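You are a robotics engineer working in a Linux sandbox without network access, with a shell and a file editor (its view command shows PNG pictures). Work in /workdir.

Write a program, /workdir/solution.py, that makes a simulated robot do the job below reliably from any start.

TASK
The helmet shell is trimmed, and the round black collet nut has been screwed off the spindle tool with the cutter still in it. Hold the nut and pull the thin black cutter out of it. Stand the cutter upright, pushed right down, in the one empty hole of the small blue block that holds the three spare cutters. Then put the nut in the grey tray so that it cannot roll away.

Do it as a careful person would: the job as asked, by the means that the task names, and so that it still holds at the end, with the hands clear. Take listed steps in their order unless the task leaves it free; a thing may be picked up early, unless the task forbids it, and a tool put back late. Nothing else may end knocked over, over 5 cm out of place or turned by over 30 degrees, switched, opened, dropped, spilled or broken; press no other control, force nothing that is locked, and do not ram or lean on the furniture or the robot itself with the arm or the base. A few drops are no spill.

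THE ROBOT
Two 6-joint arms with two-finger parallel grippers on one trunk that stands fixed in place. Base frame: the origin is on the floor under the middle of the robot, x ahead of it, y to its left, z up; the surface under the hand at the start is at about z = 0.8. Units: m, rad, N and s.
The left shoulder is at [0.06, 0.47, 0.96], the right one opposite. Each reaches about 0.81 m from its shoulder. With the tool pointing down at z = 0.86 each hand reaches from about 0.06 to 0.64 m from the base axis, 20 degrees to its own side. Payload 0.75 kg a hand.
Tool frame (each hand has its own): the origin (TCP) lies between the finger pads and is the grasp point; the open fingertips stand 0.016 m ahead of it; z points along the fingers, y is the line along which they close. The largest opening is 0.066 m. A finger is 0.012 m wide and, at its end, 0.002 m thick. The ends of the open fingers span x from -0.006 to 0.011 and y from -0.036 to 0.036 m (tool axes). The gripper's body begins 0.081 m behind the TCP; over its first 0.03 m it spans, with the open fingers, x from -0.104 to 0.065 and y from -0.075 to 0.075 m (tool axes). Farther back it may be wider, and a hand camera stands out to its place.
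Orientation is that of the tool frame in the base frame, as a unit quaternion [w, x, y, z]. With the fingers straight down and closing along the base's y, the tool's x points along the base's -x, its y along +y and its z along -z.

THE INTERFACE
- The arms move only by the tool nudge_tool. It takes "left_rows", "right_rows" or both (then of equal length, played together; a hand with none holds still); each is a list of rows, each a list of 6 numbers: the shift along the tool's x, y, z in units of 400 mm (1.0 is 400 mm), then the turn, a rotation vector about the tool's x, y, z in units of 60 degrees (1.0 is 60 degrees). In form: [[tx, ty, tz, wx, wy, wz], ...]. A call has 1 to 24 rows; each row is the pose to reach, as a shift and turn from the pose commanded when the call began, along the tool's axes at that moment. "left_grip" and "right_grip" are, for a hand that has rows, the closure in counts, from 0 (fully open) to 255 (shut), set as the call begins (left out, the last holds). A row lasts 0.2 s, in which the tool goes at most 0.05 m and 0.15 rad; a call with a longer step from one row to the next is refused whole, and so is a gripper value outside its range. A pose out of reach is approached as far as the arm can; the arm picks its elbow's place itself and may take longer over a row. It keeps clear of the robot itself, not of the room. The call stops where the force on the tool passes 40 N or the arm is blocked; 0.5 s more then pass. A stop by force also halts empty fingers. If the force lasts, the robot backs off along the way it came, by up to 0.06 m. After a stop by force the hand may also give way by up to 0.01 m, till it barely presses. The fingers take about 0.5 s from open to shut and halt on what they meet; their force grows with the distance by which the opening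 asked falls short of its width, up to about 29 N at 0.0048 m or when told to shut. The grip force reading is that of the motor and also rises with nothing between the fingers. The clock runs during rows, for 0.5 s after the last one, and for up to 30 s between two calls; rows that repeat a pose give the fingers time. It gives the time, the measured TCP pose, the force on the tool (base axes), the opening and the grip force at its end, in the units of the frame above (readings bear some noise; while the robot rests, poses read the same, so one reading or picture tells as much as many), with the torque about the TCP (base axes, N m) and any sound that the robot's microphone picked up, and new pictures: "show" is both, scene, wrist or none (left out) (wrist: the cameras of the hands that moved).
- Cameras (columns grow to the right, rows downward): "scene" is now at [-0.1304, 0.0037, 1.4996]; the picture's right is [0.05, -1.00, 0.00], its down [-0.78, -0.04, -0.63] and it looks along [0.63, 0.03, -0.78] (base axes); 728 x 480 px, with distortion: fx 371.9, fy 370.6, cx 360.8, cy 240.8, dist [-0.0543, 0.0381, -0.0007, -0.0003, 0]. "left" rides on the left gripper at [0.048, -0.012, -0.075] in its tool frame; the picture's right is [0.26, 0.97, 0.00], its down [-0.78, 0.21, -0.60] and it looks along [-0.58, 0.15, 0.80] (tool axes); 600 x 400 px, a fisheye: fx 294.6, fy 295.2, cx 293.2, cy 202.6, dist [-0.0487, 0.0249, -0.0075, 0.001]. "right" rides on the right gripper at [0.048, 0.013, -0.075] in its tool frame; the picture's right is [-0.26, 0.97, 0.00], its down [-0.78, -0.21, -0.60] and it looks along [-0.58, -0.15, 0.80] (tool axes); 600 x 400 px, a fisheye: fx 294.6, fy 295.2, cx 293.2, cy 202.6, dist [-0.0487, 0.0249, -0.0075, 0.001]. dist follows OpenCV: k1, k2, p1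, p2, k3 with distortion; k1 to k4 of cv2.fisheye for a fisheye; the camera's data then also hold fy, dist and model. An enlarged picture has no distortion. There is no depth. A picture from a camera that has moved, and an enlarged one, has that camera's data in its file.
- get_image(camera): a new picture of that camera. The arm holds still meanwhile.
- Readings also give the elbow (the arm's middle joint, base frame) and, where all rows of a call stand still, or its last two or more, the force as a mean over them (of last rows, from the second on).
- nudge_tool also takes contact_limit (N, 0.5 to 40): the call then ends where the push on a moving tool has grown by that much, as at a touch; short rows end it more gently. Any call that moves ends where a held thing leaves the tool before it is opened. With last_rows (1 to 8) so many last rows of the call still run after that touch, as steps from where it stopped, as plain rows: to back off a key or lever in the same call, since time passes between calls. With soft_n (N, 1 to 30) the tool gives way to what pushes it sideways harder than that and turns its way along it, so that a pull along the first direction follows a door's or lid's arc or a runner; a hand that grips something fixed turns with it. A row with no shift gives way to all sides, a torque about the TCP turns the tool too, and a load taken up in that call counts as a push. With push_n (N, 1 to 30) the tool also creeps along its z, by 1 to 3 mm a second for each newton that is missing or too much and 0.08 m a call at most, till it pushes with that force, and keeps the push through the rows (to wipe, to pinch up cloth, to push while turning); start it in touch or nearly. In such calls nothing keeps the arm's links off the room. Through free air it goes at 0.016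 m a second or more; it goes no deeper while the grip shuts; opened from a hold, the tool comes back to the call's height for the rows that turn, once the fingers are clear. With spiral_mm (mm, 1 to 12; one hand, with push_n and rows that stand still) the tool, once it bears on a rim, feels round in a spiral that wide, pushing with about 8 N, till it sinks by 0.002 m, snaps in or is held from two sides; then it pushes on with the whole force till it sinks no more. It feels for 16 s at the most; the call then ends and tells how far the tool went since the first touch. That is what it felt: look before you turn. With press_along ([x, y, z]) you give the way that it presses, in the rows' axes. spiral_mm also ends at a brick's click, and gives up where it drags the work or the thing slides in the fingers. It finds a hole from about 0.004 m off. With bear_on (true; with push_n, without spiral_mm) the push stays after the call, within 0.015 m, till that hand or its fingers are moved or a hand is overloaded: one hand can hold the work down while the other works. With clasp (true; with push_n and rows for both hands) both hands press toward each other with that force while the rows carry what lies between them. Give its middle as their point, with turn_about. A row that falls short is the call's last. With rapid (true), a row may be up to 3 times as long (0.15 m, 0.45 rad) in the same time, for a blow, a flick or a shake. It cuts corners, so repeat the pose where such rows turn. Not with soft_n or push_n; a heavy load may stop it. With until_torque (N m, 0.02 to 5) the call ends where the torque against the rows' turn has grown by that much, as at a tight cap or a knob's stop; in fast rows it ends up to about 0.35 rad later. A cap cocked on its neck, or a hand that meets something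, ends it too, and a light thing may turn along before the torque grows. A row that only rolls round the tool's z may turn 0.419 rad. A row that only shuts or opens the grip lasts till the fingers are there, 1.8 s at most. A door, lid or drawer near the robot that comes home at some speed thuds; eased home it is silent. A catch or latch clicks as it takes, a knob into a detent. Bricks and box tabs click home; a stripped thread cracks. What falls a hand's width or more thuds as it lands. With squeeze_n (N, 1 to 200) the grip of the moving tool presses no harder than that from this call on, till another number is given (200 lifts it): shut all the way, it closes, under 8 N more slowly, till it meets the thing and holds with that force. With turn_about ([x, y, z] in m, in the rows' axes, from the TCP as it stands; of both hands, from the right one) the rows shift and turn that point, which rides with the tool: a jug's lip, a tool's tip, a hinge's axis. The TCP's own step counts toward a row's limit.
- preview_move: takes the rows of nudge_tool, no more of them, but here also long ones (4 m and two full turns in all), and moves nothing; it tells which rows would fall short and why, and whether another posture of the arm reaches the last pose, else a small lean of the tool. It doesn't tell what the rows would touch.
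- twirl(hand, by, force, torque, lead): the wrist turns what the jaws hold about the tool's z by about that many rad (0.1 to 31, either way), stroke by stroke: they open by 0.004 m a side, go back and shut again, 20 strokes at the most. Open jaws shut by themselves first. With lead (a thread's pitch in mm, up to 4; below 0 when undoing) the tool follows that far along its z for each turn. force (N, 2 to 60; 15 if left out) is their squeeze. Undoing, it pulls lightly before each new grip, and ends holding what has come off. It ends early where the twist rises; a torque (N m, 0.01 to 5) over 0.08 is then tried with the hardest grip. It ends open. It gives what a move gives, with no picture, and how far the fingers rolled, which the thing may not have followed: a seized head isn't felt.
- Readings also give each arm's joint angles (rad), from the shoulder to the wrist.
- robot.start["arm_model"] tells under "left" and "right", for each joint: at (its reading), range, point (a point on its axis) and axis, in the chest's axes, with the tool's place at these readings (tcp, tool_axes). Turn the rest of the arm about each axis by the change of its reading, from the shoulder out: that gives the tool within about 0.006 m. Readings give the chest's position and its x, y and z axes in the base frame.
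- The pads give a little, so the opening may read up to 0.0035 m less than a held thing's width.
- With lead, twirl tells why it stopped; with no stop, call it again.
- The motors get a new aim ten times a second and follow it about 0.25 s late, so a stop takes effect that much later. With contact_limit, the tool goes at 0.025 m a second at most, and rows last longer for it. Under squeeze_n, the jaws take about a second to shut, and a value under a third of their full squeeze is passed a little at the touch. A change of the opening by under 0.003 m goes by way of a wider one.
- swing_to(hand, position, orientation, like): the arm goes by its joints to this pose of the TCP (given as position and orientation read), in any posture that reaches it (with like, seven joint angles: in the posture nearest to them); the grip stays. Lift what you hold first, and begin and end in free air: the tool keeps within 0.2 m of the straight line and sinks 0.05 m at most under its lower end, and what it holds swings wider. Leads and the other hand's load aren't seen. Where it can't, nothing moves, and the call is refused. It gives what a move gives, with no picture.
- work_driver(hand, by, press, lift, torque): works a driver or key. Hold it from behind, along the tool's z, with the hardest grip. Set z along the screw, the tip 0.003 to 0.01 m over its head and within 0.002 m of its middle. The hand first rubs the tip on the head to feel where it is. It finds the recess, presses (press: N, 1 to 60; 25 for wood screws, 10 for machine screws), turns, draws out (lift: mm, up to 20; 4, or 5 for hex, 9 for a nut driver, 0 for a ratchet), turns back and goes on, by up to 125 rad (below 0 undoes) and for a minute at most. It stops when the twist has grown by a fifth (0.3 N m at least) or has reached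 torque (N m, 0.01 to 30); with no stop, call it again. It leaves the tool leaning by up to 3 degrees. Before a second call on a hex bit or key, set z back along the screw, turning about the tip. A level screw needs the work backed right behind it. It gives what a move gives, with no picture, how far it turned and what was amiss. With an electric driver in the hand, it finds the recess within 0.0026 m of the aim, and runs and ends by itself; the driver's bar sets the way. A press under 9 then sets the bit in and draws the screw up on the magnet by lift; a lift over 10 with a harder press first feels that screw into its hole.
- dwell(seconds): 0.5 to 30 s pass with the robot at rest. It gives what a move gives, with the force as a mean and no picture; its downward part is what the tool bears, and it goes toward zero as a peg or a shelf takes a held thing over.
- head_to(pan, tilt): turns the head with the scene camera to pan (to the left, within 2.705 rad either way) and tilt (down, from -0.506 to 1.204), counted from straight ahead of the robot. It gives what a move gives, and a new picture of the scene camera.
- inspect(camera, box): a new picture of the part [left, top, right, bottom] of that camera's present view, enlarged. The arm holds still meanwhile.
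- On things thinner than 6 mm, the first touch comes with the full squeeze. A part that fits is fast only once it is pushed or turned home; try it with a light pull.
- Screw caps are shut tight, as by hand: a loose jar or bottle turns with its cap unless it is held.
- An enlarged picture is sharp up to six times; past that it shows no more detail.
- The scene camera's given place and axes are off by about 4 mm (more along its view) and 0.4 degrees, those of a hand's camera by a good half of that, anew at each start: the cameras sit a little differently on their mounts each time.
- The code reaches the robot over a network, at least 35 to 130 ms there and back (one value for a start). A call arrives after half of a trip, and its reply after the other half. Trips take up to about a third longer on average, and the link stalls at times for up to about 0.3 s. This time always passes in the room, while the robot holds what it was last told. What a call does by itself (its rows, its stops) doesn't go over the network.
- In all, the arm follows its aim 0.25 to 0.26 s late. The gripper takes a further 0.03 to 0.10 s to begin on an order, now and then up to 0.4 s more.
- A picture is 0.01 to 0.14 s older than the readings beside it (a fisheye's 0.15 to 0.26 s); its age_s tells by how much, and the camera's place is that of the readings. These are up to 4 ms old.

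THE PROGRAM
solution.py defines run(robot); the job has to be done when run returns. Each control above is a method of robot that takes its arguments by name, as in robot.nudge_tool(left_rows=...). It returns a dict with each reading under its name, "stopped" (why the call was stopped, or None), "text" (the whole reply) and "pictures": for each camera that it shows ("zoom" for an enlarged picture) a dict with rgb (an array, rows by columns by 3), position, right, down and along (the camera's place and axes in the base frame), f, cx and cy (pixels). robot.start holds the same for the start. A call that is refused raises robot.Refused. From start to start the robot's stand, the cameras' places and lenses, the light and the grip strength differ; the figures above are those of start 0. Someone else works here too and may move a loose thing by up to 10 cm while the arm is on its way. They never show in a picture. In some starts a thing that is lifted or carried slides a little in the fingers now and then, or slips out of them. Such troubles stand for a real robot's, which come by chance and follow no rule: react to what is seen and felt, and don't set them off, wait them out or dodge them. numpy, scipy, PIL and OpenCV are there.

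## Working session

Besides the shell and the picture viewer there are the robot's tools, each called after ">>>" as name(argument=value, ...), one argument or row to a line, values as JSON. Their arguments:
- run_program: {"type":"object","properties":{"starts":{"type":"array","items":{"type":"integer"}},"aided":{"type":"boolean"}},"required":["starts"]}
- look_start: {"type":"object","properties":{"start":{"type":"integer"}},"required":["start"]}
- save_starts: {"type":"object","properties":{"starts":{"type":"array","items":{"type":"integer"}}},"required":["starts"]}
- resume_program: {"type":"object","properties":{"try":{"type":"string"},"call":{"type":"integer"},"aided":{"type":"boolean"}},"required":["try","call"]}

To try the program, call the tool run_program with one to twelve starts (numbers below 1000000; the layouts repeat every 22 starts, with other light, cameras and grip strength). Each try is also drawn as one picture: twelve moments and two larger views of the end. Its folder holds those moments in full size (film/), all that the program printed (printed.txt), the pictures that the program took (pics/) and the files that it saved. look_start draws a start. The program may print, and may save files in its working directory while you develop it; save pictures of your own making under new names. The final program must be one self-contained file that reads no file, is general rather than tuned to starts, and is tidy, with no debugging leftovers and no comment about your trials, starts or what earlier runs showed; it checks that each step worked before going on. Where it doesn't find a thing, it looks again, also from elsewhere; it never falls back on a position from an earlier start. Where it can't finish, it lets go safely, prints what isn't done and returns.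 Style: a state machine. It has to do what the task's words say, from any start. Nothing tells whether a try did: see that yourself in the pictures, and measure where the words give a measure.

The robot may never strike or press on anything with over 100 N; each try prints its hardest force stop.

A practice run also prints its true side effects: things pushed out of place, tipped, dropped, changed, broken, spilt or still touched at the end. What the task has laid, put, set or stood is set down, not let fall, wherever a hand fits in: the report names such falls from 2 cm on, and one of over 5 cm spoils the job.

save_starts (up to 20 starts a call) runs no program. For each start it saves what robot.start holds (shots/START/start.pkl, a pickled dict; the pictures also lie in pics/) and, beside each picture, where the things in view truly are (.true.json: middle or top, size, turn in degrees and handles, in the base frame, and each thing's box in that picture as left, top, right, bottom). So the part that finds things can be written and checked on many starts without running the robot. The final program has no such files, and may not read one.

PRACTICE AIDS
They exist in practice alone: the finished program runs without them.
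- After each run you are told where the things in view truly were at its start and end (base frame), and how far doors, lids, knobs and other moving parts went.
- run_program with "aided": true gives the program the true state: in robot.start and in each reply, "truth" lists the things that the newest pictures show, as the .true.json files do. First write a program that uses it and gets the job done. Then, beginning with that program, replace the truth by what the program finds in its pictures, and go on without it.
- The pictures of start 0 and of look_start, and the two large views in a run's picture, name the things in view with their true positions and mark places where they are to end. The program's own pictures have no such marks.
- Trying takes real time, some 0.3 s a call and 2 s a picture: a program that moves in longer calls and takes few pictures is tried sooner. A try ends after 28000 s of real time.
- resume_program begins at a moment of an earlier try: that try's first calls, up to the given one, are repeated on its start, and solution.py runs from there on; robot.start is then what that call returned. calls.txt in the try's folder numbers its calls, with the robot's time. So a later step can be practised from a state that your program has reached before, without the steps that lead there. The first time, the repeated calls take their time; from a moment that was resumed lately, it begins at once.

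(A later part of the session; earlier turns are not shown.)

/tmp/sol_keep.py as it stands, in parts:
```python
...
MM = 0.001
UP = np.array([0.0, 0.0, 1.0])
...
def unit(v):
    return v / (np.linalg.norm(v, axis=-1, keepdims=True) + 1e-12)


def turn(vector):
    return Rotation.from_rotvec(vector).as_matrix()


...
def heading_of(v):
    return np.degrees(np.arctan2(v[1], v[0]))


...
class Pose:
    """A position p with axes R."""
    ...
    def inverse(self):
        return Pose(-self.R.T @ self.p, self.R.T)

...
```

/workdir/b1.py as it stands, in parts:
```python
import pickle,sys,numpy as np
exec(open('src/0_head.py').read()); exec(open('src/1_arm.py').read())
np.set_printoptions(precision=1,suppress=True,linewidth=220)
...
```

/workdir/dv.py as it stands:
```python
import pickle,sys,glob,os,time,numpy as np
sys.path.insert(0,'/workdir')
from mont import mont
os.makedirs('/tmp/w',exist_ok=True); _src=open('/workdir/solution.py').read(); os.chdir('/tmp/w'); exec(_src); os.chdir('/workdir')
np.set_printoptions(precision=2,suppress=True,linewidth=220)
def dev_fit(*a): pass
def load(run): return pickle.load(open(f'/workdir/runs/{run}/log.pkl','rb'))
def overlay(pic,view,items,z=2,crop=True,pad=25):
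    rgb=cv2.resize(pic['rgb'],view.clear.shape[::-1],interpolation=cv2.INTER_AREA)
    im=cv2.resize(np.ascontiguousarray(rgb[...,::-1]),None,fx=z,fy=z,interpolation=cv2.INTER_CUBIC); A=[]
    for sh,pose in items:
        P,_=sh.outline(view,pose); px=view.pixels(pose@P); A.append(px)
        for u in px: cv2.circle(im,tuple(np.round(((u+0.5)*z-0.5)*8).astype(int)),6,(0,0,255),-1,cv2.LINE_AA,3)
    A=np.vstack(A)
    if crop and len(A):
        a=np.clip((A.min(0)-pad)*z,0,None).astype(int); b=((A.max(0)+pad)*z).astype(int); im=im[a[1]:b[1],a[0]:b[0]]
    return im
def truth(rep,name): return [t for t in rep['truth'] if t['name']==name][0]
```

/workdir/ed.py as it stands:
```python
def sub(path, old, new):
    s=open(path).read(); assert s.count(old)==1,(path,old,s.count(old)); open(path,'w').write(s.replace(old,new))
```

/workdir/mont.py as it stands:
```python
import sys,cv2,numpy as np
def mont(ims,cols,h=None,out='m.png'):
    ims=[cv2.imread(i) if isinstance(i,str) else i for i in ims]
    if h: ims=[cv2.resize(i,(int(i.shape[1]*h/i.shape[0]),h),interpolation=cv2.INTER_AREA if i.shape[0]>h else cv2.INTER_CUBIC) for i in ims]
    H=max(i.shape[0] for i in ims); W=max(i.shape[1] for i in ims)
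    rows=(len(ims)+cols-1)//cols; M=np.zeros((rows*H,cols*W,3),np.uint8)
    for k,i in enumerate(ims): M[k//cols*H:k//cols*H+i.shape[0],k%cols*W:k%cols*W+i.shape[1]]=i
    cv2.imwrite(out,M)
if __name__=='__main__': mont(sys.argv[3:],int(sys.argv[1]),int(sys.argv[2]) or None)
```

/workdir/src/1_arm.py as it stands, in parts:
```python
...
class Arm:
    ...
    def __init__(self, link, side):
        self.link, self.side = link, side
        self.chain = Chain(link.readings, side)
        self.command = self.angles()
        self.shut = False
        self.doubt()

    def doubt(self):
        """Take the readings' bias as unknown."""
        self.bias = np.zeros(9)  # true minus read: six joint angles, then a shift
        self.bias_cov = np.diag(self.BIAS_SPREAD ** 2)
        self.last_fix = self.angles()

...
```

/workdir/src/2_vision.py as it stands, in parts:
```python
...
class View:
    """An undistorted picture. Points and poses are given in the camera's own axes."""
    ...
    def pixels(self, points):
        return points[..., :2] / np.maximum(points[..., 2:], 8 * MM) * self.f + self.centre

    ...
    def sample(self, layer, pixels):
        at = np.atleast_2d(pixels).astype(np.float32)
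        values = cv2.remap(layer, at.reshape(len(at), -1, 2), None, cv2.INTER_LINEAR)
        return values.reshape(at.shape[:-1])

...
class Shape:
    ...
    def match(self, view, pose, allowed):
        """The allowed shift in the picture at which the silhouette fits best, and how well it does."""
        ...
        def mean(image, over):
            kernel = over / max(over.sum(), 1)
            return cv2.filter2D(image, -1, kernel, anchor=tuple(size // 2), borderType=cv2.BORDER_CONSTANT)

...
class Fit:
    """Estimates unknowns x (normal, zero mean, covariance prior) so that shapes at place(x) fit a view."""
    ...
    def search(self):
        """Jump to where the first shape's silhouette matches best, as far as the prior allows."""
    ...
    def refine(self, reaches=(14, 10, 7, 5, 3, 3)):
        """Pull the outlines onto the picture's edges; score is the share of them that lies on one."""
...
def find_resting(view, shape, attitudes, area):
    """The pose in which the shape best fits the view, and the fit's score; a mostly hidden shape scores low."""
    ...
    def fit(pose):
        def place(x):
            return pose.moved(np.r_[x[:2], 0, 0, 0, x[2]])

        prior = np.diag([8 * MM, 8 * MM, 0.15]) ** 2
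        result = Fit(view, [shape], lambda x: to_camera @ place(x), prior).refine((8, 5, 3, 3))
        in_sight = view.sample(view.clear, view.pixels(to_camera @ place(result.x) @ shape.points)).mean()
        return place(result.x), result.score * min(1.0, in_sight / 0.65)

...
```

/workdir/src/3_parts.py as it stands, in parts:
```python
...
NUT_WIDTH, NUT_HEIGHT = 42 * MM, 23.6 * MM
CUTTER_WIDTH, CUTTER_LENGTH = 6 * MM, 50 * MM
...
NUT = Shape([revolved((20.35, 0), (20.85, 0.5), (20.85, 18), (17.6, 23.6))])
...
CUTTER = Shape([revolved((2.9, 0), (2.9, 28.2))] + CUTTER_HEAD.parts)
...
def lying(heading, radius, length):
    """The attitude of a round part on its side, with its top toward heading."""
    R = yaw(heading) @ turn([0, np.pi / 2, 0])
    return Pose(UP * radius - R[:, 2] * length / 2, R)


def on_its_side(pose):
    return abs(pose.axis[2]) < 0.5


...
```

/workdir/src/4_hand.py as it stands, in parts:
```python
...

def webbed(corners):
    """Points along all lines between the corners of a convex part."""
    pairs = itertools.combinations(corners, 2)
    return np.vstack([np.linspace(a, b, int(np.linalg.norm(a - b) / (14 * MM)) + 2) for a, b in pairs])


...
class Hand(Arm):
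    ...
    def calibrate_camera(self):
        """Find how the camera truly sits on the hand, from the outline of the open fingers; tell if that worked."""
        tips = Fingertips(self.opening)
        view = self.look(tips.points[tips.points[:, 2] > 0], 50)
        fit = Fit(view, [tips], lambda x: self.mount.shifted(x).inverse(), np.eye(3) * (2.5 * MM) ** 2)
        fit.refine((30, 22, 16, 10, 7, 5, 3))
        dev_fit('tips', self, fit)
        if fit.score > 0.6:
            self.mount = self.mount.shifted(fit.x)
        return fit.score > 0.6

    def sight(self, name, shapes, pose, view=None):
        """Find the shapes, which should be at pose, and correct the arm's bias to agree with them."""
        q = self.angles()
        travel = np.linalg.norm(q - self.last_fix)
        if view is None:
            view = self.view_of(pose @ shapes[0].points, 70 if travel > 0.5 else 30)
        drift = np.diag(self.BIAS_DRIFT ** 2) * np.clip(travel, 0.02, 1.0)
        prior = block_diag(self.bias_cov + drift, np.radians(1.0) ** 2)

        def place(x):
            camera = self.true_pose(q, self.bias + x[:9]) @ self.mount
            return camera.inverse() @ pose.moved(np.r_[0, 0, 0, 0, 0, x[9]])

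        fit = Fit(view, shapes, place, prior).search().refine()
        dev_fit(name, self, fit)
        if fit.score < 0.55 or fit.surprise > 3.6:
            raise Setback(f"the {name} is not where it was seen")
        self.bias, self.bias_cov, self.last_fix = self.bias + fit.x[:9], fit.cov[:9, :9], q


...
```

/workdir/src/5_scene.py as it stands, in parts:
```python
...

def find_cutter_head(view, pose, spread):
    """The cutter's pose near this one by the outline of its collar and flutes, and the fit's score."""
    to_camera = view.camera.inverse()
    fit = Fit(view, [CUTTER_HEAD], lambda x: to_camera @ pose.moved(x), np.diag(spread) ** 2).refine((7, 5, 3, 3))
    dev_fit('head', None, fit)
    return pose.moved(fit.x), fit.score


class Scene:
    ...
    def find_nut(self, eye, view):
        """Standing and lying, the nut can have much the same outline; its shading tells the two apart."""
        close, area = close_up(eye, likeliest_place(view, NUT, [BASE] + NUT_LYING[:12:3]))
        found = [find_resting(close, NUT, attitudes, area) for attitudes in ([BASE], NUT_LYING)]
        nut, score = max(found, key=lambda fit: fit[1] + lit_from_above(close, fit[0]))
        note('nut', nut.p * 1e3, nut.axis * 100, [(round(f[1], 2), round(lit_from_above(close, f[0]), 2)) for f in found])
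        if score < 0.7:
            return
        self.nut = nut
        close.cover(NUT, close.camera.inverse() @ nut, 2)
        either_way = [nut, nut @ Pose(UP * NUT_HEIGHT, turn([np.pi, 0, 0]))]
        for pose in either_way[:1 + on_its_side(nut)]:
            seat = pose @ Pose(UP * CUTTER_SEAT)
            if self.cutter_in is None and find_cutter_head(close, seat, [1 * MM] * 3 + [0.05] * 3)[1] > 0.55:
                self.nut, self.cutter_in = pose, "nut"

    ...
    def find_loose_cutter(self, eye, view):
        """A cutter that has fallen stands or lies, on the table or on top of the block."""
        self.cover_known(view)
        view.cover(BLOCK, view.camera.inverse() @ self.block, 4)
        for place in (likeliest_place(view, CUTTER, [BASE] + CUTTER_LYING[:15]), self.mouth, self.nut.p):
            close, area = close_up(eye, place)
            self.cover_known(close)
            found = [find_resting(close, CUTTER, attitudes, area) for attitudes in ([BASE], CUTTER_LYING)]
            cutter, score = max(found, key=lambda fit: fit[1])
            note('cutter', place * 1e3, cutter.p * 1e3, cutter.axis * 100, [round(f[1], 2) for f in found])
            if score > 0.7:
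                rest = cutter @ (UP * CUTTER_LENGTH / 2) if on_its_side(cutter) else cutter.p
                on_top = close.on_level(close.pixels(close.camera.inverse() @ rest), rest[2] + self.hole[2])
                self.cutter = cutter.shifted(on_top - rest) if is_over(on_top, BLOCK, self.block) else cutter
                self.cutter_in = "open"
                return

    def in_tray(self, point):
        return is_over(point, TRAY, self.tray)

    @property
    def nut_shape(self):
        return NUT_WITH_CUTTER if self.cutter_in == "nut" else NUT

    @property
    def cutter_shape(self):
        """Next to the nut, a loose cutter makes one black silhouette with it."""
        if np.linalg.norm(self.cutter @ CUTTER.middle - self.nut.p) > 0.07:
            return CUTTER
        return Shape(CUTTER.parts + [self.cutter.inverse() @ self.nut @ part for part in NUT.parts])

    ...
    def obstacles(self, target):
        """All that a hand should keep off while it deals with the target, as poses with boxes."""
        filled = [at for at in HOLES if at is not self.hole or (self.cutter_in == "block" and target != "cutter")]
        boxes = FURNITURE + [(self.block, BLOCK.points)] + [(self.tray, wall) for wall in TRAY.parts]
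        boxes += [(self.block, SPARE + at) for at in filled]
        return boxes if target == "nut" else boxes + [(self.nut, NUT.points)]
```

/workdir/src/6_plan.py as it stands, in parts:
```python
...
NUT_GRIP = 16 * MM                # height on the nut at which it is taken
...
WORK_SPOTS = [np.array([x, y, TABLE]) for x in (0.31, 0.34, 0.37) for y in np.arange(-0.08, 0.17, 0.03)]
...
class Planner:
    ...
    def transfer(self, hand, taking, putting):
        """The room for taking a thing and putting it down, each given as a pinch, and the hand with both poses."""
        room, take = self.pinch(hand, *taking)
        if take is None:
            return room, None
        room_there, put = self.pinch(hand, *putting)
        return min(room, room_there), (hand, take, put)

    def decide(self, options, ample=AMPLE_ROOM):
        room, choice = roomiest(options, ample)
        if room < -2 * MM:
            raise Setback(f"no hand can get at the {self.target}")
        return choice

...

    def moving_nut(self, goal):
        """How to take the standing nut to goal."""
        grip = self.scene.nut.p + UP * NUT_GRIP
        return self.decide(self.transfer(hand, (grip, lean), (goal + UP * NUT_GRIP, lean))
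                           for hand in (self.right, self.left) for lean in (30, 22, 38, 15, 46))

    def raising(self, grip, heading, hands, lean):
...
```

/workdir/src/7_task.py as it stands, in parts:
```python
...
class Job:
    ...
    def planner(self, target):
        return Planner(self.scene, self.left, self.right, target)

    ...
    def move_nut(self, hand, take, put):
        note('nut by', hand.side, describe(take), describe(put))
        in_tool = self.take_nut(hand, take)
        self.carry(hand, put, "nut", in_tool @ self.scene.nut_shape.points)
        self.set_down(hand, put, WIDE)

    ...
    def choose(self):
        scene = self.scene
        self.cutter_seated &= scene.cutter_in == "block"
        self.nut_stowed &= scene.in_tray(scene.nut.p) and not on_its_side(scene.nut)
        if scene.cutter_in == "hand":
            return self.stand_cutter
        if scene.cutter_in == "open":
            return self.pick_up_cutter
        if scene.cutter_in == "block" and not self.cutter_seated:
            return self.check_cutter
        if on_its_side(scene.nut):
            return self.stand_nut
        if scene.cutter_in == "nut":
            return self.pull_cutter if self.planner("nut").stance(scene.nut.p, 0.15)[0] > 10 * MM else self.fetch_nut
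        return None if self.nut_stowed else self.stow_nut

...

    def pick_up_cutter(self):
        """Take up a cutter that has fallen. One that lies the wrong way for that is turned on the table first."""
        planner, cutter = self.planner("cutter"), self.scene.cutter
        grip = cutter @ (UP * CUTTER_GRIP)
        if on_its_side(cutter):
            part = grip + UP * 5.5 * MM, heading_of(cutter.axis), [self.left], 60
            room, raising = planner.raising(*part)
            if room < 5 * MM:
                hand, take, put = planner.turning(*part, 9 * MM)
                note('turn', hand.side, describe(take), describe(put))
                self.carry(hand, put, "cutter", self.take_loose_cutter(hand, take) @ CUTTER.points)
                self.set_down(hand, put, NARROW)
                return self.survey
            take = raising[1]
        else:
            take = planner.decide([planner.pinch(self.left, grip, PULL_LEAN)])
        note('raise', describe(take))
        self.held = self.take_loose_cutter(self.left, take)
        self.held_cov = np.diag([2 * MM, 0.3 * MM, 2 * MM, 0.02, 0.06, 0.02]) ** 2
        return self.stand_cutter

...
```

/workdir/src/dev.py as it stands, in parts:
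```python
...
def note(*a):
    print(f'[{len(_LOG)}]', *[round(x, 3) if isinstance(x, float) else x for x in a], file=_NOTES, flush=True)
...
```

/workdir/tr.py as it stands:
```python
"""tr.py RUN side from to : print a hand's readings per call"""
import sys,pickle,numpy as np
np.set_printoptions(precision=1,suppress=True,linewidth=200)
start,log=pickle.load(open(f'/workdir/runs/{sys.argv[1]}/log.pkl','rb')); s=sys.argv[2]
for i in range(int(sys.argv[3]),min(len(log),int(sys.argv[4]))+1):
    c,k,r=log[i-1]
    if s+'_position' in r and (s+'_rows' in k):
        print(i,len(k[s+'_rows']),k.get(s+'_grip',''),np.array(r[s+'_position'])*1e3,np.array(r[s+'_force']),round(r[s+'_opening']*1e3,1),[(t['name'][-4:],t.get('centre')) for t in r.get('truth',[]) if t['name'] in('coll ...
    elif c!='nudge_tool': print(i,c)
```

```bash
cd /workdir && for n in 25 28; do echo "-- $n"; grep -A16 "FAULT cutter" runs/017_start$n/notes.txt | grep -E "topple|nut \[|cutter \[" | cut -c1-170; done; for n in 26 30 29 27; do echo "-- $n"; sed -n '/FAULT cutter/,$p' runs/017_start$n/notes.txt | grep -vE "== (recover|prepare|survey|choose)|\] (block|tray|nut \[)|fit  head 0" | cut -c1-150 | head -44; done
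```

```text
-- 25
[59] topple 4.75
[67] nut [338.9  73.1 800. ] [  0.   0. 100.] [(0.75, 0.99), (0.55, 0.44)]
[69] cutter [347.4  97.2 803.5] [320.5  97.3 803.5] [100.   -2.3   0. ] [0.36, np.float32(0.85)]
-- 28
[64] topple 255.416
[72] nut [340.2  69.3 800. ] [  0.   0. 100.] [(0.8, 0.99), (0.61, 0.6)]
[74] cutter [ 363.9 -254.4  803.5] [ 344.9 -267.1  800. ] [  0.   0. 100.] [0.0, 0.0]
[75] cutter [456.5 119.4 830. ] [428.3 102.9 803.5] [ -0.5 100.    0. ] [0.08, 0.87]
-- 26
[63] FAULT cutter 4 8
[64] topple 353.451
[68] SETBACK dev slip
[74] cutter [380.   67.3 803.5] [352.   70.  803.5] [ 99.5 -10.4   0. ] [0.38, 0.98]
[74] == pick_up_cutter
[74] turn left ([391.8  65.9 817. ] h0 l0) ([371.8 102.4 817. ] h0 l0)
[79] fit left cutter 0.94 s0.9 [-0.3 -0.7 -0.3  2.   1.3  0.2] [ 1.5 -0.4  1.3]
[81] fit left cutter 0.84 s1.9 [-1.3  0.5 -0.   2.9  1.3 -1.4] [8.3 0.2 0. ]
[87] at [ 0.7 -1.1  0.3]
[88] grasp cutter left 0.005
[88] carry [25. 35. 40. 40. 40. 30. 25. 45. 45. 45. 45. 45. 25.]
[98] down [ 1.6 -1.6  0.3]
[107] cutter [382.6 114.4 803.5] [395.8 133.1 803.5] [-59.2 -80.6   0. ] [0.25, 0.74]
[107] == pick_up_cutter
[107] raise ([366.4  93.1 814.4] h54 l30)
[112] fit left cutter 0.99 s0.7 [ 0.1  0.1 -0.  -0.2  0.  -0.2] [-1.3 -2.2  0.7]
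[114] fit left cutter 0.92 s1.3 [ 0.1  0.3  0.1 -0.5  0.6 -0. ] [ 0.1 -1.5 -2. ]
[121] at [-0.4 -1.9  1.3]
[122] grasp cutter left 0.005
[122] == stand_cutter
[122] carry [25. 25. 20. 10.  5.  0.  0.  0.  0.  0.  0.  0.  0.]
[126] fit left firm 0.96 s0.9 [ 1.   0.1 -0.9] [-0.2 -1.3  0.2]
[126] held -0.226 [38.4  0.3 36.1] [-85.2  -0.5 -52.3]
[127] fit left firm 0.97 s0.4 [ 0.1 -0.1 -0.1] [-0.  -0.3  0. ]
[127] fit left block 0.94 s1.2 [ 0.1 -0.3  0.6  0.6 -1.1  0.2] [0.  4.6 1.5]
[131] fit left firm 0.97 s0.7 [ 0.  -0.   0.1] [ 0.   0.1 -0.1]
[131] fit left block 0.94 s1.0 [-0.1  0.1  0.   0.3 -0.4 -0.4] [1.3 1.2 1.5]
[133] foot [ 0.  -0.1  3. ]
[142] lowered [  0.5   0.7 -21.7]
[146] == check_cutter
[147] fit left block 0.94 s0.8 [-0.1 -0.   0.  -0.1 -0.   0.1] [ 0.5 -1.3 -0. ]
[147] seated 0.982 [ 0.4  0.1 -1.4] [  1.7   0.  100. ]
[153] == stow_nut
[153] nut by right ([337.6   8.3 824.4] h60 l30) ([ 447.1 -240.8  828.4] h1 l30)
[157] fit right nut 0.99 s1.2 [-0.1  0.2 -0.5 -0.9  2.5  0. ] [3.5 5.6 1.4]
[159] fit right nut 0.94 s0.8 [ 0.2  0.1  0.2  0.1 -0.7 -0. ] [-0.7 -3.5 -0.2]
[162] grasp nut right 0.041
[162] carry [25. 25. 25. 25. 35. 60. 65. 65. 65. 60. 55. 20. 20.]
[173] down [ 4.1  1.7 -3.4]
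-- 30
[62] FAULT cutter 7 16
[63] topple 84.77
[67] SETBACK dev slip
[74] cutter [345.3 175.  803.5] [343.9 146.7 803.5] [  1.2 100.    0. ] [0.21, 0.9]
[74] == pick_up_cutter
[74] raise ([344.5 196.3 814.4] h-91 l30)
[78] fit left cutter 0.99 s1.0 [-0.2 -0.8 -0.4  1.3  1.  -1. ] [-0.6  4.1  1.2]
[80] fit left cutter 0.90 s1.3 [-0.4  0.7 -0.5  1.   0.8 -0.6] [ 2.7  0.8 -3.4]
[86] at [ 5.9 -2.9  4.2]
[87] grasp cutter left 0.005
[87] == stand_cutter
[87] carry [25. 25. 20. 20. 20. 15. 15. 15. 10.  5.  0.  0.  0.]
[92] fit left firm 0.99 s1.0 [ 2.   0.1 -0.2] [-0.1  0.8  0.1]
[92] held -0.367 [33.4  0.1 37.1] [-86.5  -0.1 -50.2]
[93] fit left firm 1.00 s0.4 [-0.  -0.   0.1] [-0.   0.1 -0. ]
[93] fit left block 0.95 s1.5 [ 0.3 -0.1 -0.3 -0.4  0.9  1.8] [ 7.   3.1 -4. ]
[96] fit left firm 0.98 s1.4 [ 0.  -0.1  0.1] [ 0.1 -0.  -0.2]
[96] fit left block 0.94 s0.8 [ 0.   0.1  0.1  0.2 -0.3 -0.2] [ 1.  -0.6  1.1]
[98] foot [-1.4  0.4  0.7]
[101] lowered [ 3.5 -2.1 -1.5]
[103] fit left slid 1.00 s0.9 [-0.1 -0.1 -0.4] [ 0.1  4.4 -0.4]
[103] fit left block 0.95 s1.1 [-0.   0.  -0.   0.1 -0.  -0. ] [ 0.5 -0.8  0.1]
[105] foot [-1.1  1.3  2.4]
[108] lowered [ 2.   0.4 -1.4]
[110] fit left firm 1.00 s3.8 [ 0.1 -0.2 -0. ] [-0.6  0.5 -1.1]
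[110] fit left block 0.94 s0.7 [-0. -0. -0. -0.  0.  0.] [ 0.1 -1.2  0.3]
[112] foot [0.  0.2 2.3]
[115] lowered [ 1.6 -0.3 -1.3]
[118] fit left firm 0.98 s3.4 [-0.1  0.3  0.1] [0.3 1.1 0.6]
[118] fit left block 0.94 s1.4 [-0.   0.  -0.   0.1  0.1  0.1] [ 0.3 -0.9  0.1]
[120] foot [-0.3  1.6  1. ]
[123] lowered [ 2.1 -1.  -1.6]
[125] fit left slid 1.00 s1.9 [-1.2  0.3  2.1] [0.1 9.2 0.7]
[125] fit left block 0.95 s0.6 [-0. -0. -0.  0. -0. -0.] [-0.3 -0.7  0.1]
[127] foot [ 0.4 -1.6  3.7]
[131] lowered [ 2.3 -2.2 -1.1]
[131] SETBACK the cutter does not go into the hole
[135] == stand_cutter
[135] carry [0. 0. 0. 0. 0. 0. 0. 0. 0. 0. 0. 0. 0.]
[138] fit left firm 0.88 s2.5 [ 0.7  0.  -0.4] [-0.6 -2.4 -0.4]
[138] held -1.184 [36.6 -0.  29.9] [-95.5   0.8 -29.7]
[139] fit left firm 0.80 s1.0 [ 0.3 -0.1 -0.2] [ 0.1 -0.4  0.1]
[139] fit left block 0.97 s1.6 [-1.3  0.3 -0.2  0.4  2.5  1.8] [ 6.1  2.7 -1.6]
[144] fit left firm 1.00 s0.5 [-0.  -0.  -0.1] [-0.1 -0.2  0.1]
-- 29
[64] FAULT cutter 1 8
[65] topple 218.14
[69] SETBACK dev slip
[75] cutter [294.1  34.7 803.5] [316.9  48.2 803.5] [-85.8 -51.3   0. ] [0.33, 0.88]
[75] == pick_up_cutter
[75] turn left ([280.7  26.6 817.5] h31 l15) ([310.   69.2 817.5] h-89 l15)
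[78] fit left cutter 0.87 s0.7 [-0.4 -0.2 -0.4  0.7 -0.9 -0.6] [ 3.1 -2.7  0.4]
[80] fit left cutter 0.97 s2.6 [ 1.5  0.7  0.2 -4.   1.   1.7] [-6.7 -5.5  0.1]
[86] at [0.7 1.1 1.8]
[87] grasp cutter left 0.005
[87] carry [40. 45. 45. 50. 50. 50. 50. 50. 50. 50. 50. 45. 45.]
[97] down [ 1.6 -0.7 -1.7]
[107] cutter [319.1  60.7 803.5] [314.9  82.3 803.5] [  3.7 -99.9   0. ] [0.09, 0.86]
[107] == pick_up_cutter
[107] turn left ([316.4  42.4 817. ] h0 l0) ([309.1  97.1 817. ] h0 l0)
[111] fit left cutter 0.82 s2.0 [-0.3 -0.1 -0.   1.2 -0.5  1.4] [1.1 1.1 2. ]
[113] fit left cutter 0.66 s1.6 [-0.2  0.1 -0.1  1.3  0.2 -0. ] [ 2.9  2.6 -0.5]
[121] at [ 2.5 -0.3  0.9]
[122] grasp cutter left 0.005
[122] carry [40. 40. 40. 40. 30. 25. 25. 25. 30. 30. 30. 30. 25.]
[132] down [ 2.1 -0.4  0.4]
[142] cutter [307.8  88.7 803.5] [315.7 109.5 803.5] [-34.8 -93.7   0. ] [0.16, 0.83]
[142] == pick_up_cutter
[142] turn left ([301.8  72.  817. ] h0 l0) ([310.  67. 817.] h0 l0)
[146] fit left cutter 0.98 s1.5 [ 0.1  0.1 -0.2 -0.8  0.1 -0.8] [0.2 0.4 1.3]
[148] fit left cutter 0.96 s0.8 [ 0.  -0.   0.1 -0.3  0.3  0.1] [-1.6 -1.6  0.8]
[154] at [ 0.7 -0.7  2.6]
[155] grasp cutter left 0.005
[155] carry [25. 25. 25. 25. 25. 25. 25. 40. 45. 45. 45. 45. 45.]
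[163] down [1.  0.  2.2]
[173] cutter [310.3  57.6 803.5] [307.6  28.2 803.5] [  0.9 100.    0. ] [0.24, 0.89]
[173] == pick_up_cutter
[173] raise ([308.1  77.8 814.4] h-90 l30)
[177] fit left cutter 0.75 s2.0 [-0.5 -0.3  0.7 -0.5 -1.5  0.5] [-7.8 -2.7  0.4]
[179] fit left cutter 0.04 s4.1 [-0.2 -0.2 -0.9  0.3 -0.8  0.2] [ 4.6 -6.5 -2.3]
[179] SETBACK the cutter is not where it was seen
[187] cutter [310.3  57.6 803.5] [308.   78.3 803.5] [  -0.8 -100.     0. ] [0.24, 0.86]
[187] == pick_up_cutter
[187] SETBACK no hand can get at the cutter
[191] cutter [310.3  57.6 803.5] [307.6  28.1 803.5] [  0.9 100.    0. ] [0.22, 0.86]
[191] == pick_up_cutter
[191] raise ([308.1  77.7 814.4] h-91 l30)
[195] fit left cutter 0.77 s1.4 [ 0.3 -0.2  0.5 -0.6 -2.2  1.6] [-7.9 -0.1 -0.5]
[197] fit left cutter 0.04 s4.3 [-0.4 -0.6 -1.3 -1.3  1.1  1.3] [  6.6 -13.1  -2.3]
-- 27
[81] FAULT cutter 9 16
[82] topple 170.437
[86] SETBACK dev slip
[92] cutter [327.8 189.5 803.5] [355.6 182.8 803.5] [-96.9  24.7   0. ] [0.19, 0.94]
[92] == pick_up_cutter
[92] turn left ([311.  194.2 817. ] h0 l0) ([310.2 163.  817. ] h0 l0)
[97] fit left cutter 0.99 s2.2 [ 0.4 -0.1  0.4 -5.6  1.4 -4.5] [-0.   4.5  0.3]
[99] fit left cutter 0.94 s0.9 [ 0.  -0.1  0.1 -0.5 -0.9  0. ] [-2.4  1.6 -1.2]
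[105] at [-0.1  0.5 -0.6]
[106] grasp cutter left 0.005
[106] carry [25. 25. 25. 25. 25. 25. 25. 25. 25. 30. 40. 40. 40.]
[117] down [ 3.2 -1.1 -0.6]
[127] cutter [311.5 149.2 803.5] [313.8 164.6 803.5] [-13.7 -99.1   0. ] [0.08, 0.71]
[127] == pick_up_cutter
[127] turn left ([308.6 126.9 816. ] h-98 l15) ([371.  125.1 816. ] h102 l15)
[131] fit left cutter 0.80 s1.5 [ 0.3  0.2 -0.3  0.5  1.4  1.1] [ 0.5 -4.8  2.1]
[133] fit left cutter 0.55 s1.5 [-0.2 -0.2  0.1  1.  -0.  -0.8] [ 4.   2.6 -0.2]
[133] SETBACK the cutter is not where it was seen
[141] cutter [311.5 149.2 803.5] [306.9 115.  803.5] [13.8 99.   0. ] [0.08, 0.74]
[141] == pick_up_cutter
[141] raise ([313.7 164.2 814.4] h-98 l30)
[145] fit left cutter 0.68 s2.1 [ 0.2  0.2 -0.1 -4.5  3.1 -3.4] [4.6 2.8 0.7]
[147] fit left cutter 0.60 s1.0 [ 0.2  0.1  0.1 -1.1 -0.4  0.3] [ 0.2 -1.3  2.1]
[155] at [ 0.4 -0.8  2.8]
[156] grasp cutter left 0.005
[156] == stand_cutter
[156] carry [45. 45. 40. 35. 25. 15. 15. 15. 10.  5.  0.  0.  0.]
[160] fit left firm 0.99 s0.9 [ 1.5  0.1 -0.7] [ 0.1  0.3 -0. ]
[160] held -0.014 [36.3  0.  35.8] [-86.3   0.1 -50.6]
[161] fit left firm 0.99 s0.6 [-0.  -0.   0.2] [ 0.   0.2 -0. ]
[161] fit left block 0.95 s1.6 [ 0.3 -0.2  0.1  0.6  0.   0.1] [ 3.   5.1 -5.2]
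[161] FAULT keep
[161] SETBACK dev keep
[165] == stand_cutter
[165] carry [0. 0. 0. 0. 0. 0. 0. 0. 0. 0. 0. 0. 0.]
[168] fit left firm 0.98 s0.9 [ 0.   0.1 -0.2] [-0.1 -0.1  0.1]
[168] held 0.103 [36.4  0.1 35.8] [-86.3  -0.  -50.5]
[169] fit left firm 0.99 s0.4 [ 0.  -0.   0.1] [-0. -0. -0.]
[169] fit left block 0.30 s3.3 [ 0.7  1.8 -0.4 -3.2  7.6 -0.2] [ -3.2 -10.6  -3.7]
[169] SETBACK the block is not where it was seen
[173] == stand_cutter
[173] carry [0. 0. 0. 0. 0. 0. 0. 0. 0. 0. 0. 0. 0.]
[176] fit left firm 0.98 s0.5 [-0.   0.  -0.1] [-0. -0.  0.]
[176] held 0.091 [36.3  0.1 35.8] [-86.3  -0.1 -50.6]
```

```bash
cd /workdir && python3 - <<'E'
import cv2,glob
from mont import mont
f=['runs/017_start27/fit_161_block.jpg','runs/017_start27/fit_169_block.jpg','runs/017_start27/fit_177_block.jpg','runs/017_start29/fit_177_cutter.jpg','runs/017_start29/fit_179_cutter.jpg','runs/017_start27/fit_133_cutter.jpg']
mont([cv2.imread(x) for x in f],3,400)
E
python3 tr.py 017_start27 left 156 177
```

```text
156 3 255 [324.2 155.9 820.9] [ 2.2 -2.3 -0.6] 5.0 [] 
157 8  [321.2 153.5 868.5] [ -2.5   1.9 -10.3] 5.0 [] 
158 17  [337.4 173.2 867.6] [ 3.8 -3.2  3.7] 5.0 [] 
159 17  [357.8 193.9 878.4] [  5.2 -11.2  -6.9] 5.0 [] 
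160 inspect
161 inspect
162 4  [357.6 193.  908.9] [-1.7  1.9 -9.3] 5.0 [] 
163 13  [346.7 376.1 910.5] [  6.8 -11.2  -4.7] 5.0 [] 
164 inspect
165 inspect
166 3  [346.4 376.6 910.2] [ 3.9 -8.2 -3.7] 5.0 [] 
167 13  [371.2 193.7 887.5] [-3.1 12.1  2.9] 5.0 [] 
168 inspect
169 inspect
170 4  [369.7 193.9 920.7] [ 0.3  3.4 -9.7] 5.0 [] 
171 13  [360.4 378.3 922.5] [  6.2 -11.6  -5.2] 5.0 [] 
172 inspect
173 inspect
174 3  [360.  378.9 922.1] [ 5.4 -8.  -6. ] 5.0 [] 
175 13  [371.  194.1 887.7] [-3.7 13.   3.8] 5.0 [] 
176 inspect
177 inspect
```

View /workdir/m.png

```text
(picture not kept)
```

```bash
cd /workdir && cat > b14.py <<'E'
from dv import *
import re
ims=[]
def cue(view,pose):
    out=[]
    for hs in (np.linspace(4,25,12),np.linspace(33,47,12)):
        pts=pose@(hs[:,None]*MM*UP)
        d=view.sample(view.layers['dark'],view.pixels(view.camera.inverse()@pts))
        out.append((d.mean(),d.std()))
    return out
for n in range(25,31):
    start,log=load(f'017_start{n}'); seen=[]
    for l in open(f'runs/017_start{n}/notes.txt'):
        m=re.match(r'\[(\d+)\] cutter \[(.*?)\] \[(.*?)\] \[(.*?)\]',l)
        if not m: continue
        p=np.array([float(v) for v in m[3].split()])*1e-3; ax=np.array([float(v) for v in m[4].split()])/100
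        if abs(ax[2])>.5: continue
        mid=p+ax*0.025
        if any(np.linalg.norm(mid-s)<0.004 for s in seen): continue
        seen.append(mid)
        pic=log[int(m[1])-1][2]['pictures']['zoom']; v=View(pic,1500)
        res=[]
        for h in (heading_of(ax),heading_of(ax)+180):
            pose,s=find_resting(v,CUTTER,[lying(h,3.5*MM,CUTTER_LENGTH)],np.r_[mid[:2],.8]+np.outer([-1,1],[.008,.008,0]))
            c=cue(v,pose); res.append((round(h%360),round(float(s),2),round(float(c[1][0]-c[0][0]),3),round(float(c[1][1]-c[0][1]),3)))
            if len(res)==1: im=overlay(pic,v,[(CUTTER,v.camera.inverse()@pose)],3,pad=14); cv2.putText(im,f'{n}:{m[1]}',(3,20),0,.7,(255,0,0),2); ims.append(im)
        print(n,m[1],res)
mont(ims,6,260)
E
python3 b14.py
```

```text
25 69 [(359, 0.77, 0.312, 0.046), (179, 0.65, -0.23, -0.129)]
26 74 [(354, 0.98, 0.437, 0.061), (174, 0.82, -0.331, -0.154)]
26 107 [(234, 0.74, 0.243, 0.01), (54, 0.71, -0.057, -0.065)]
27 92 [(166, 0.94, 0.513, 0.005), (346, 0.78, -0.445, -0.116)]
27 127 [(262, 0.67, -0.003, -0.053), (82, 0.59, -0.006, 0.054)]
28 75 [(90, 0.87, 0.029, -0.015), (270, 0.87, -0.034, 0.024)]
28 99 [(98, 0.67, 0.166, -0.058), (278, 0.59, -0.205, -0.014)]
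29 75 [(211, 0.88, 0.37, 0.0), (31, 0.71, -0.277, -0.103)]
29 107 [(272, 0.73, -0.041, -0.048), (92, 0.7, 0.032, 0.046)]
29 142 [(250, 0.7, 0.399, -0.003), (70, 0.62, -0.045, -0.067)]
29 173 [(89, 0.72, -0.003, 0.045), (269, 0.77, -0.046, -0.042)]
30 74 [(89, 0.9, 0.086, 0.034), (269, 0.63, 0.005, -0.033)]
```

View /workdir/m.png

```text
read_image /workdir/m.png failed: ret.returncode=1, ret.stderr=b'convert: the picture is 4362x520 pixels; each side may be at most 4096\n'
```

```bash
cd /workdir && sed -i 's/mont(ims,6,260)/mont(ims,4,190)/' b14.py && python3 b14.py >/dev/null && python3 -c "
import cv2; m=cv2.imread('m.png'); s=min(1,1800/m.shape[1]); cv2.imwrite('m.png',cv2.resize(m,None,fx=s,fy=s,interpolation=cv2.INTER_AREA))"
```

```text
(no output)
```

View /workdir/m.png

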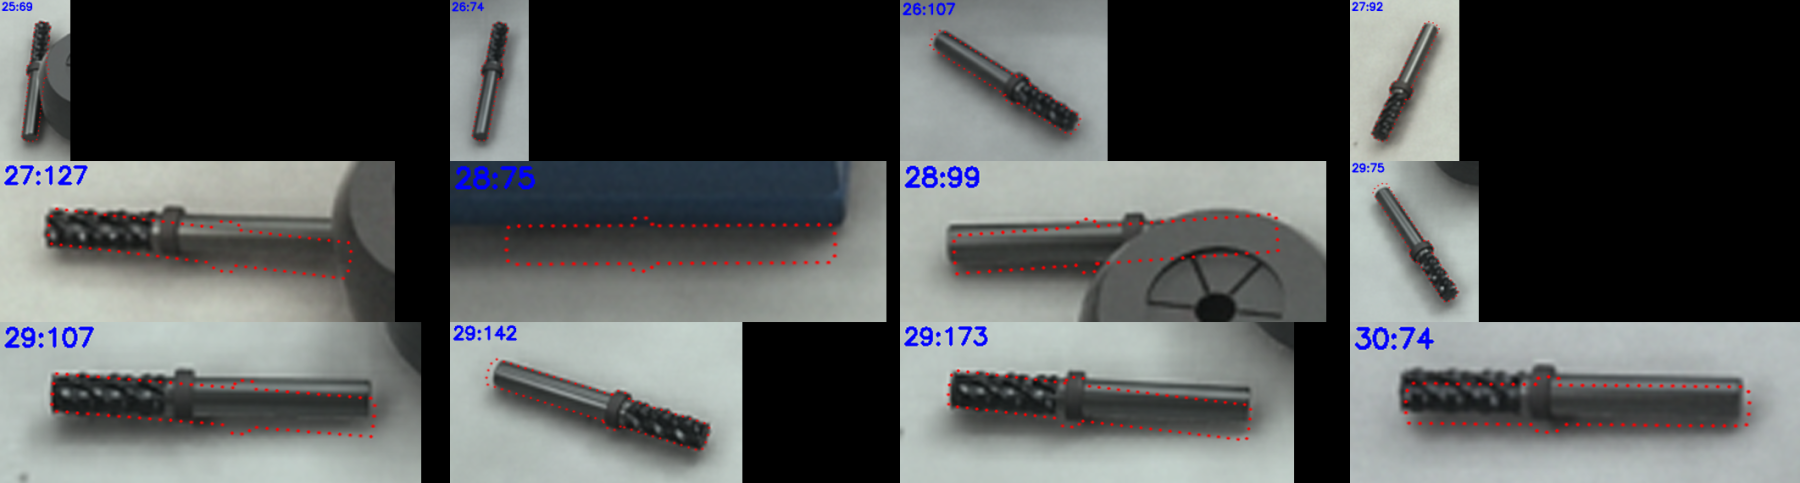

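```bash
cd /workdir && python3 - <<'E'
from ed import sub
p='src/1_arm.py'
sub(p,'''        self.shut = False
        self.doubt()

    def doubt(self):
        """Take the readings' bias as unknown."""
        self.bias = np.zeros(9)  # true minus read: six joint angles, then a shift
''','''        self.shut = False
        self.bias = np.zeros(9)  # true minus read: six joint angles, then a shift
        self.doubt()

    def doubt(self):
        """Trust what has been learnt about the bias only halfway."""
        self.bias = self.bias / 2
''')
p='src/4_hand.py'
sub(p,'''        fit = Fit(view, shapes, place, prior).search().refine()
''','''        near, searched, widely = (Fit(view, shapes, place, prior) for _ in range(3))
        fits = near.refine(), searched.search().refine(), widely.search().refine(WIDE_REACHES)
        fit = max(fits, key=lambda fit: fit.score - 0.03 * fit.surprise)
        note('   starts', [round(f.score, 2) for f in fits])
''')
sub(p,'fit.refine((30, 22, 16, 10, 7, 5, 3))','fit.refine(WIDE_REACHES)')
sub(p,'''def webbed(corners):''','''WIDE_REACHES = (30, 22, 16, 10, 7, 5, 3, 3)  # pixels


def webbed(corners):''')
p='src/5_scene.py'
sub(p,'''def find_cutter_head(''','''def fluting(view, cutter):
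    """How much rougher the cutter's head end looks than its foot, if the cutter is at this pose."""
    across = unit(np.cross(cutter.axis, view.camera.p - cutter.p)) * np.array([[-1.5], [0], [1.5]]) * MM

    def roughness(heights):
        pixels = view.pixels(view.camera.inverse() @ (cutter @ (heights[:, None] * MM * UP) + across[:, None]))
        steps = np.abs(np.diff(view.sample(view.layers["dark"], pixels), axis=1))
        return float((steps * view.sample(view.clear, pixels)[:, 1:]).mean())

    return roughness(np.arange(34, 47)) - roughness(np.arange(4, 17))


def find_cutter_head(''')
sub(p,'''        either_way = [nut, nut @ Pose(UP * NUT_HEIGHT, turn([np.pi, 0, 0]))]
        for pose in either_way[:1 + on_its_side(nut)]:
''','''        for pose in either_way(nut, NUT_HEIGHT):
''')
sub(p,'''            cutter, score = max(found, key=lambda fit: fit[1])
            note('cutter', place * 1e3, cutter.p * 1e3, cutter.axis * 100, [round(f[1], 2) for f in found])
            if score > 0.7:
''','''            found = [(way, score, fluting(close, way)) for pose, score in found for way in either_way(pose, CUTTER_LENGTH)]
            cutter, score, fluted = max(found, key=lambda fit: fit[1] + 4 * min(fit[2], 0.04))
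            note('cutter', place * 1e3, cutter.p * 1e3, cutter.axis * 100, [(round(f[1], 2), round(f[2], 3)) for f in found])
            if score > 0.6 and fluted > 0.012:
''')
sub(p,'''        """Next to the nut, a loose cutter makes one black silhouette with it."""
        if np.linalg.norm(self.cutter @ CUTTER.middle - self.nut.p) > 0.07:
            return CUTTER
''','''        """Next to the nut, a loose cutter makes one black silhouette with it."""
        if not self.near_cutter(self.nut.p, 0.06):
            return CUTTER
''')
sub(p,'''    @property
    def nut_shape(self):''','''    def near_cutter(self, point, distance):
        """Whether a loose cutter comes this near the point, as seen from above."""
        return self.cutter is not None and np.linalg.norm((self.cutter @ CUTTER.points - point)[:, :2], axis=1).min() < distance

    @property
    def nut_shape(self):''')
sub(p,'''        return boxes if target == "nut" else boxes + [(self.nut, NUT.points)]
''','''        if target == "cutter":
            return boxes + [(self.nut, NUT.points)]
        return boxes if self.cutter is None else boxes + [(self.cutter, CUTTER.points)]
''')
sub('src/3_parts.py','''FLAT = ''','''def either_way(pose, length):
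    """The pose of a round part and, if that lies on its side, the same end for end."""
    return [pose, pose @ Pose(UP * length, turn([np.pi, 0, 0]))][:1 + on_its_side(pose)]


FLAT = ''')
sub('src/2_vision.py','result.score * min(1.0, in_sight / 0.65)','result.score * min(1.0, float(in_sight) / 0.65)')
p='src/6_plan.py'
sub(p,'''    def moving_nut(self, goal):
        """How to take the standing nut to goal."""
        grip = self.scene.nut.p + UP * NUT_GRIP
        return self.decide(self.transfer(hand, (grip, lean), (goal + UP * NUT_GRIP, lean))
                           for hand in (self.right, self.left) for lean in (30, 22, 38, 15, 46))
''','''    def moving_nut(self, *goals):
        """How to take the standing nut to one of the goals."""
        grip = self.scene.nut.p + UP * NUT_GRIP
        return self.decide(self.transfer(hand, (grip, lean), (goal + UP * NUT_GRIP, lean))
                           for goal in goals for hand in (self.right, self.left) for lean in (30, 22, 38, 15, 46))
''')
p='src/7_task.py'
sub(p,'''        if scene.cutter_in == "open":
            return self.pick_up_cutter
''','''        if scene.cutter_in == "open":
            crowded = on_its_side(scene.cutter) and scene.near_cutter(scene.nut.p, 0.055)
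            return self.clear_nut if crowded and not on_its_side(scene.nut) else self.pick_up_cutter
''')
sub(p,'''    def pick_up_cutter(self):''','''    def clear_nut(self):
        """Set the nut down well away from a cutter that lies next to it."""
        away = [spot for spot in WORK_SPOTS if not self.scene.near_cutter(spot, 0.11)]
        self.move_nut(*self.planner("nut").moving_nut(*sorted(away, key=lambda spot: spot[1])[:3]))
        return self.survey

    def pick_up_cutter(self):''')
E
sh build.sh; cat > b15.py <<'E'
from dv import *
import re
for run in [f'017_start{n}' for n in range(25,31)]+[f'016_start{n}' for n in range(19,25)]:
    start,log=load(run); seen=[]
    for l in open(f'runs/{run}/notes.txt'):
        m=re.match(r'\[(\d+)\] cutter \[(.*?)\] \[(.*?)\] \[(.*?)\]',l)
        if not m: continue
        place=np.array([float(v) for v in m[2].split()])*1e-3
        p=np.array([float(v) for v in m[3].split()])*1e-3; ax=np.array([float(v) for v in m[4].split()])/100
        mid=p+ax*0.025
        if any(np.linalg.norm(mid-s)<0.004 for s in seen): continue
        seen.append(mid)
        pic=log[int(m[1])-1][2]['pictures']['zoom']; v=View(pic,1500)
        pose=Pose(p) if abs(ax[2])>.5 else Pose(p,lying(heading_of(ax),0,0).R)
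        print(run,m[1],np.round(ax,1),round(fluting(v,pose),3))
E
python3 b15.py
```

```text
017_start25 69 [ 1. -0.  0.] 0.031
017_start26 74 [ 1.  -0.1  0. ] 0.021
017_start26 107 [-0.6 -0.8  0. ] 0.035
017_start27 92 [-1.   0.2  0. ] 0.026
017_start27 127 [-0.1 -1.   0. ] -0.045
017_start28 74 [0. 0. 1.] 0.008
017_start28 75 [-0.  1.  0.] -0.004
017_start28 79 [0. 0. 1.] -0.001
017_start28 99 [-0.1  1.   0. ] 0.035
017_start29 75 [-0.9 -0.5  0. ] 0.034
017_start29 107 [ 0. -1.  0.] -0.005
017_start29 142 [-0.3 -0.9  0. ] 0.035
017_start29 173 [0. 1. 0.] 0.006
017_start30 74 [0. 1. 0.] 0.031
016_start19 77 [0. 0. 1.] 0.014
016_start20 89 [0. 0. 1.] 0.015
016_start21 99 [ 1. -0.  0.] 0.004
016_start21 100 [0. 0. 1.] 0.008
016_start22 74 [0. 0. 1.] 0.015
016_start23 73 [0. 0. 1.] 0.023
016_start24 73 [0. 0. 1.] 0.02
```

```bash
cd /workdir && python3 - <<'E'
from ed import sub
sub('b15.py',"print(run,m[1],np.round(ax,1),round(fluting(v,pose),3))","""across = unit(np.cross(pose.axis, v.camera.p - pose.p)) * np.array([[-1.5], [0], [1.5]]) * MM
        out=[]
        for n,step,R in ((1,1,((35,46),(5,16))),(2,1.5,((34,46),(5,17))),(2,1.0,((35,45),(6,16)))):
            o=[]
            for a,b in R:
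                px=v.pixels(v.camera.inverse()@(pose@(np.arange(a,b+.1,step)[:,None]*MM*UP)+across[:,None]))
                o.append(round(1000*np.abs(np.diff(v.sample(v.layers['dark'],px),n,axis=1)).mean()))
            out.append(tuple(o))
        print(run,m[1],np.round(ax,1),out)""")
E
python3 b15.py
```

```text
017_start25 69 [ 1. -0.  0.] [(36, 8), (49, 11), (48, 7)]
017_start26 74 [ 1.  -0.1  0. ] [(23, 8), (46, 16), (30, 10)]
017_start26 107 [-0.6 -0.8  0. ] [(40, 5), (79, 11), (59, 6)]
017_start27 92 [-1.   0.2  0. ] [(34, 8), (54, 7), (58, 13)]
017_start27 127 [-0.1 -1.   0. ] [(5, 48), (10, 104), (5, 64)]
017_start28 74 [0. 0. 1.] [(13, 5), (7, 5), (4, 2)]
017_start28 75 [-0.  1.  0.] [(3, 7), (7, 7), (5, 4)]
017_start28 79 [0. 0. 1.] [(3, 4), (5, 6), (3, 3)]
017_start28 99 [-0.1  1.   0. ] [(54, 16), (66, 30), (45, 19)]
017_start29 75 [-0.9 -0.5  0. ] [(41, 6), (75, 9), (64, 6)]
017_start29 107 [ 0. -1.  0.] [(3, 8), (5, 15), (3, 10)]
017_start29 142 [-0.3 -0.9  0. ] [(43, 9), (88, 10), (55, 17)]
017_start29 173 [0. 1. 0.] [(8, 3), (16, 5), (8, 4)]
017_start30 74 [0. 1. 0.] [(37, 3), (70, 7), (58, 5)]
016_start19 77 [0. 0. 1.] [(18, 3), (35, 6), (17, 4)]
016_start20 89 [0. 0. 1.] [(18, 2), (35, 4), (17, 3)]
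016_start21 99 [ 1. -0.  0.] [(7, 3), (7, 6), (3, 4)]
016_start21 100 [0. 0. 1.] [(12, 3), (20, 5), (10, 3)]
016_start22 74 [0. 0. 1.] [(18, 2), (31, 3), (13, 2)]
016_start23 73 [0. 0. 1.] [(26, 2), (46, 5), (25, 3)]
016_start24 73 [0. 0. 1.] [(24, 3), (47, 7), (23, 3)]
```

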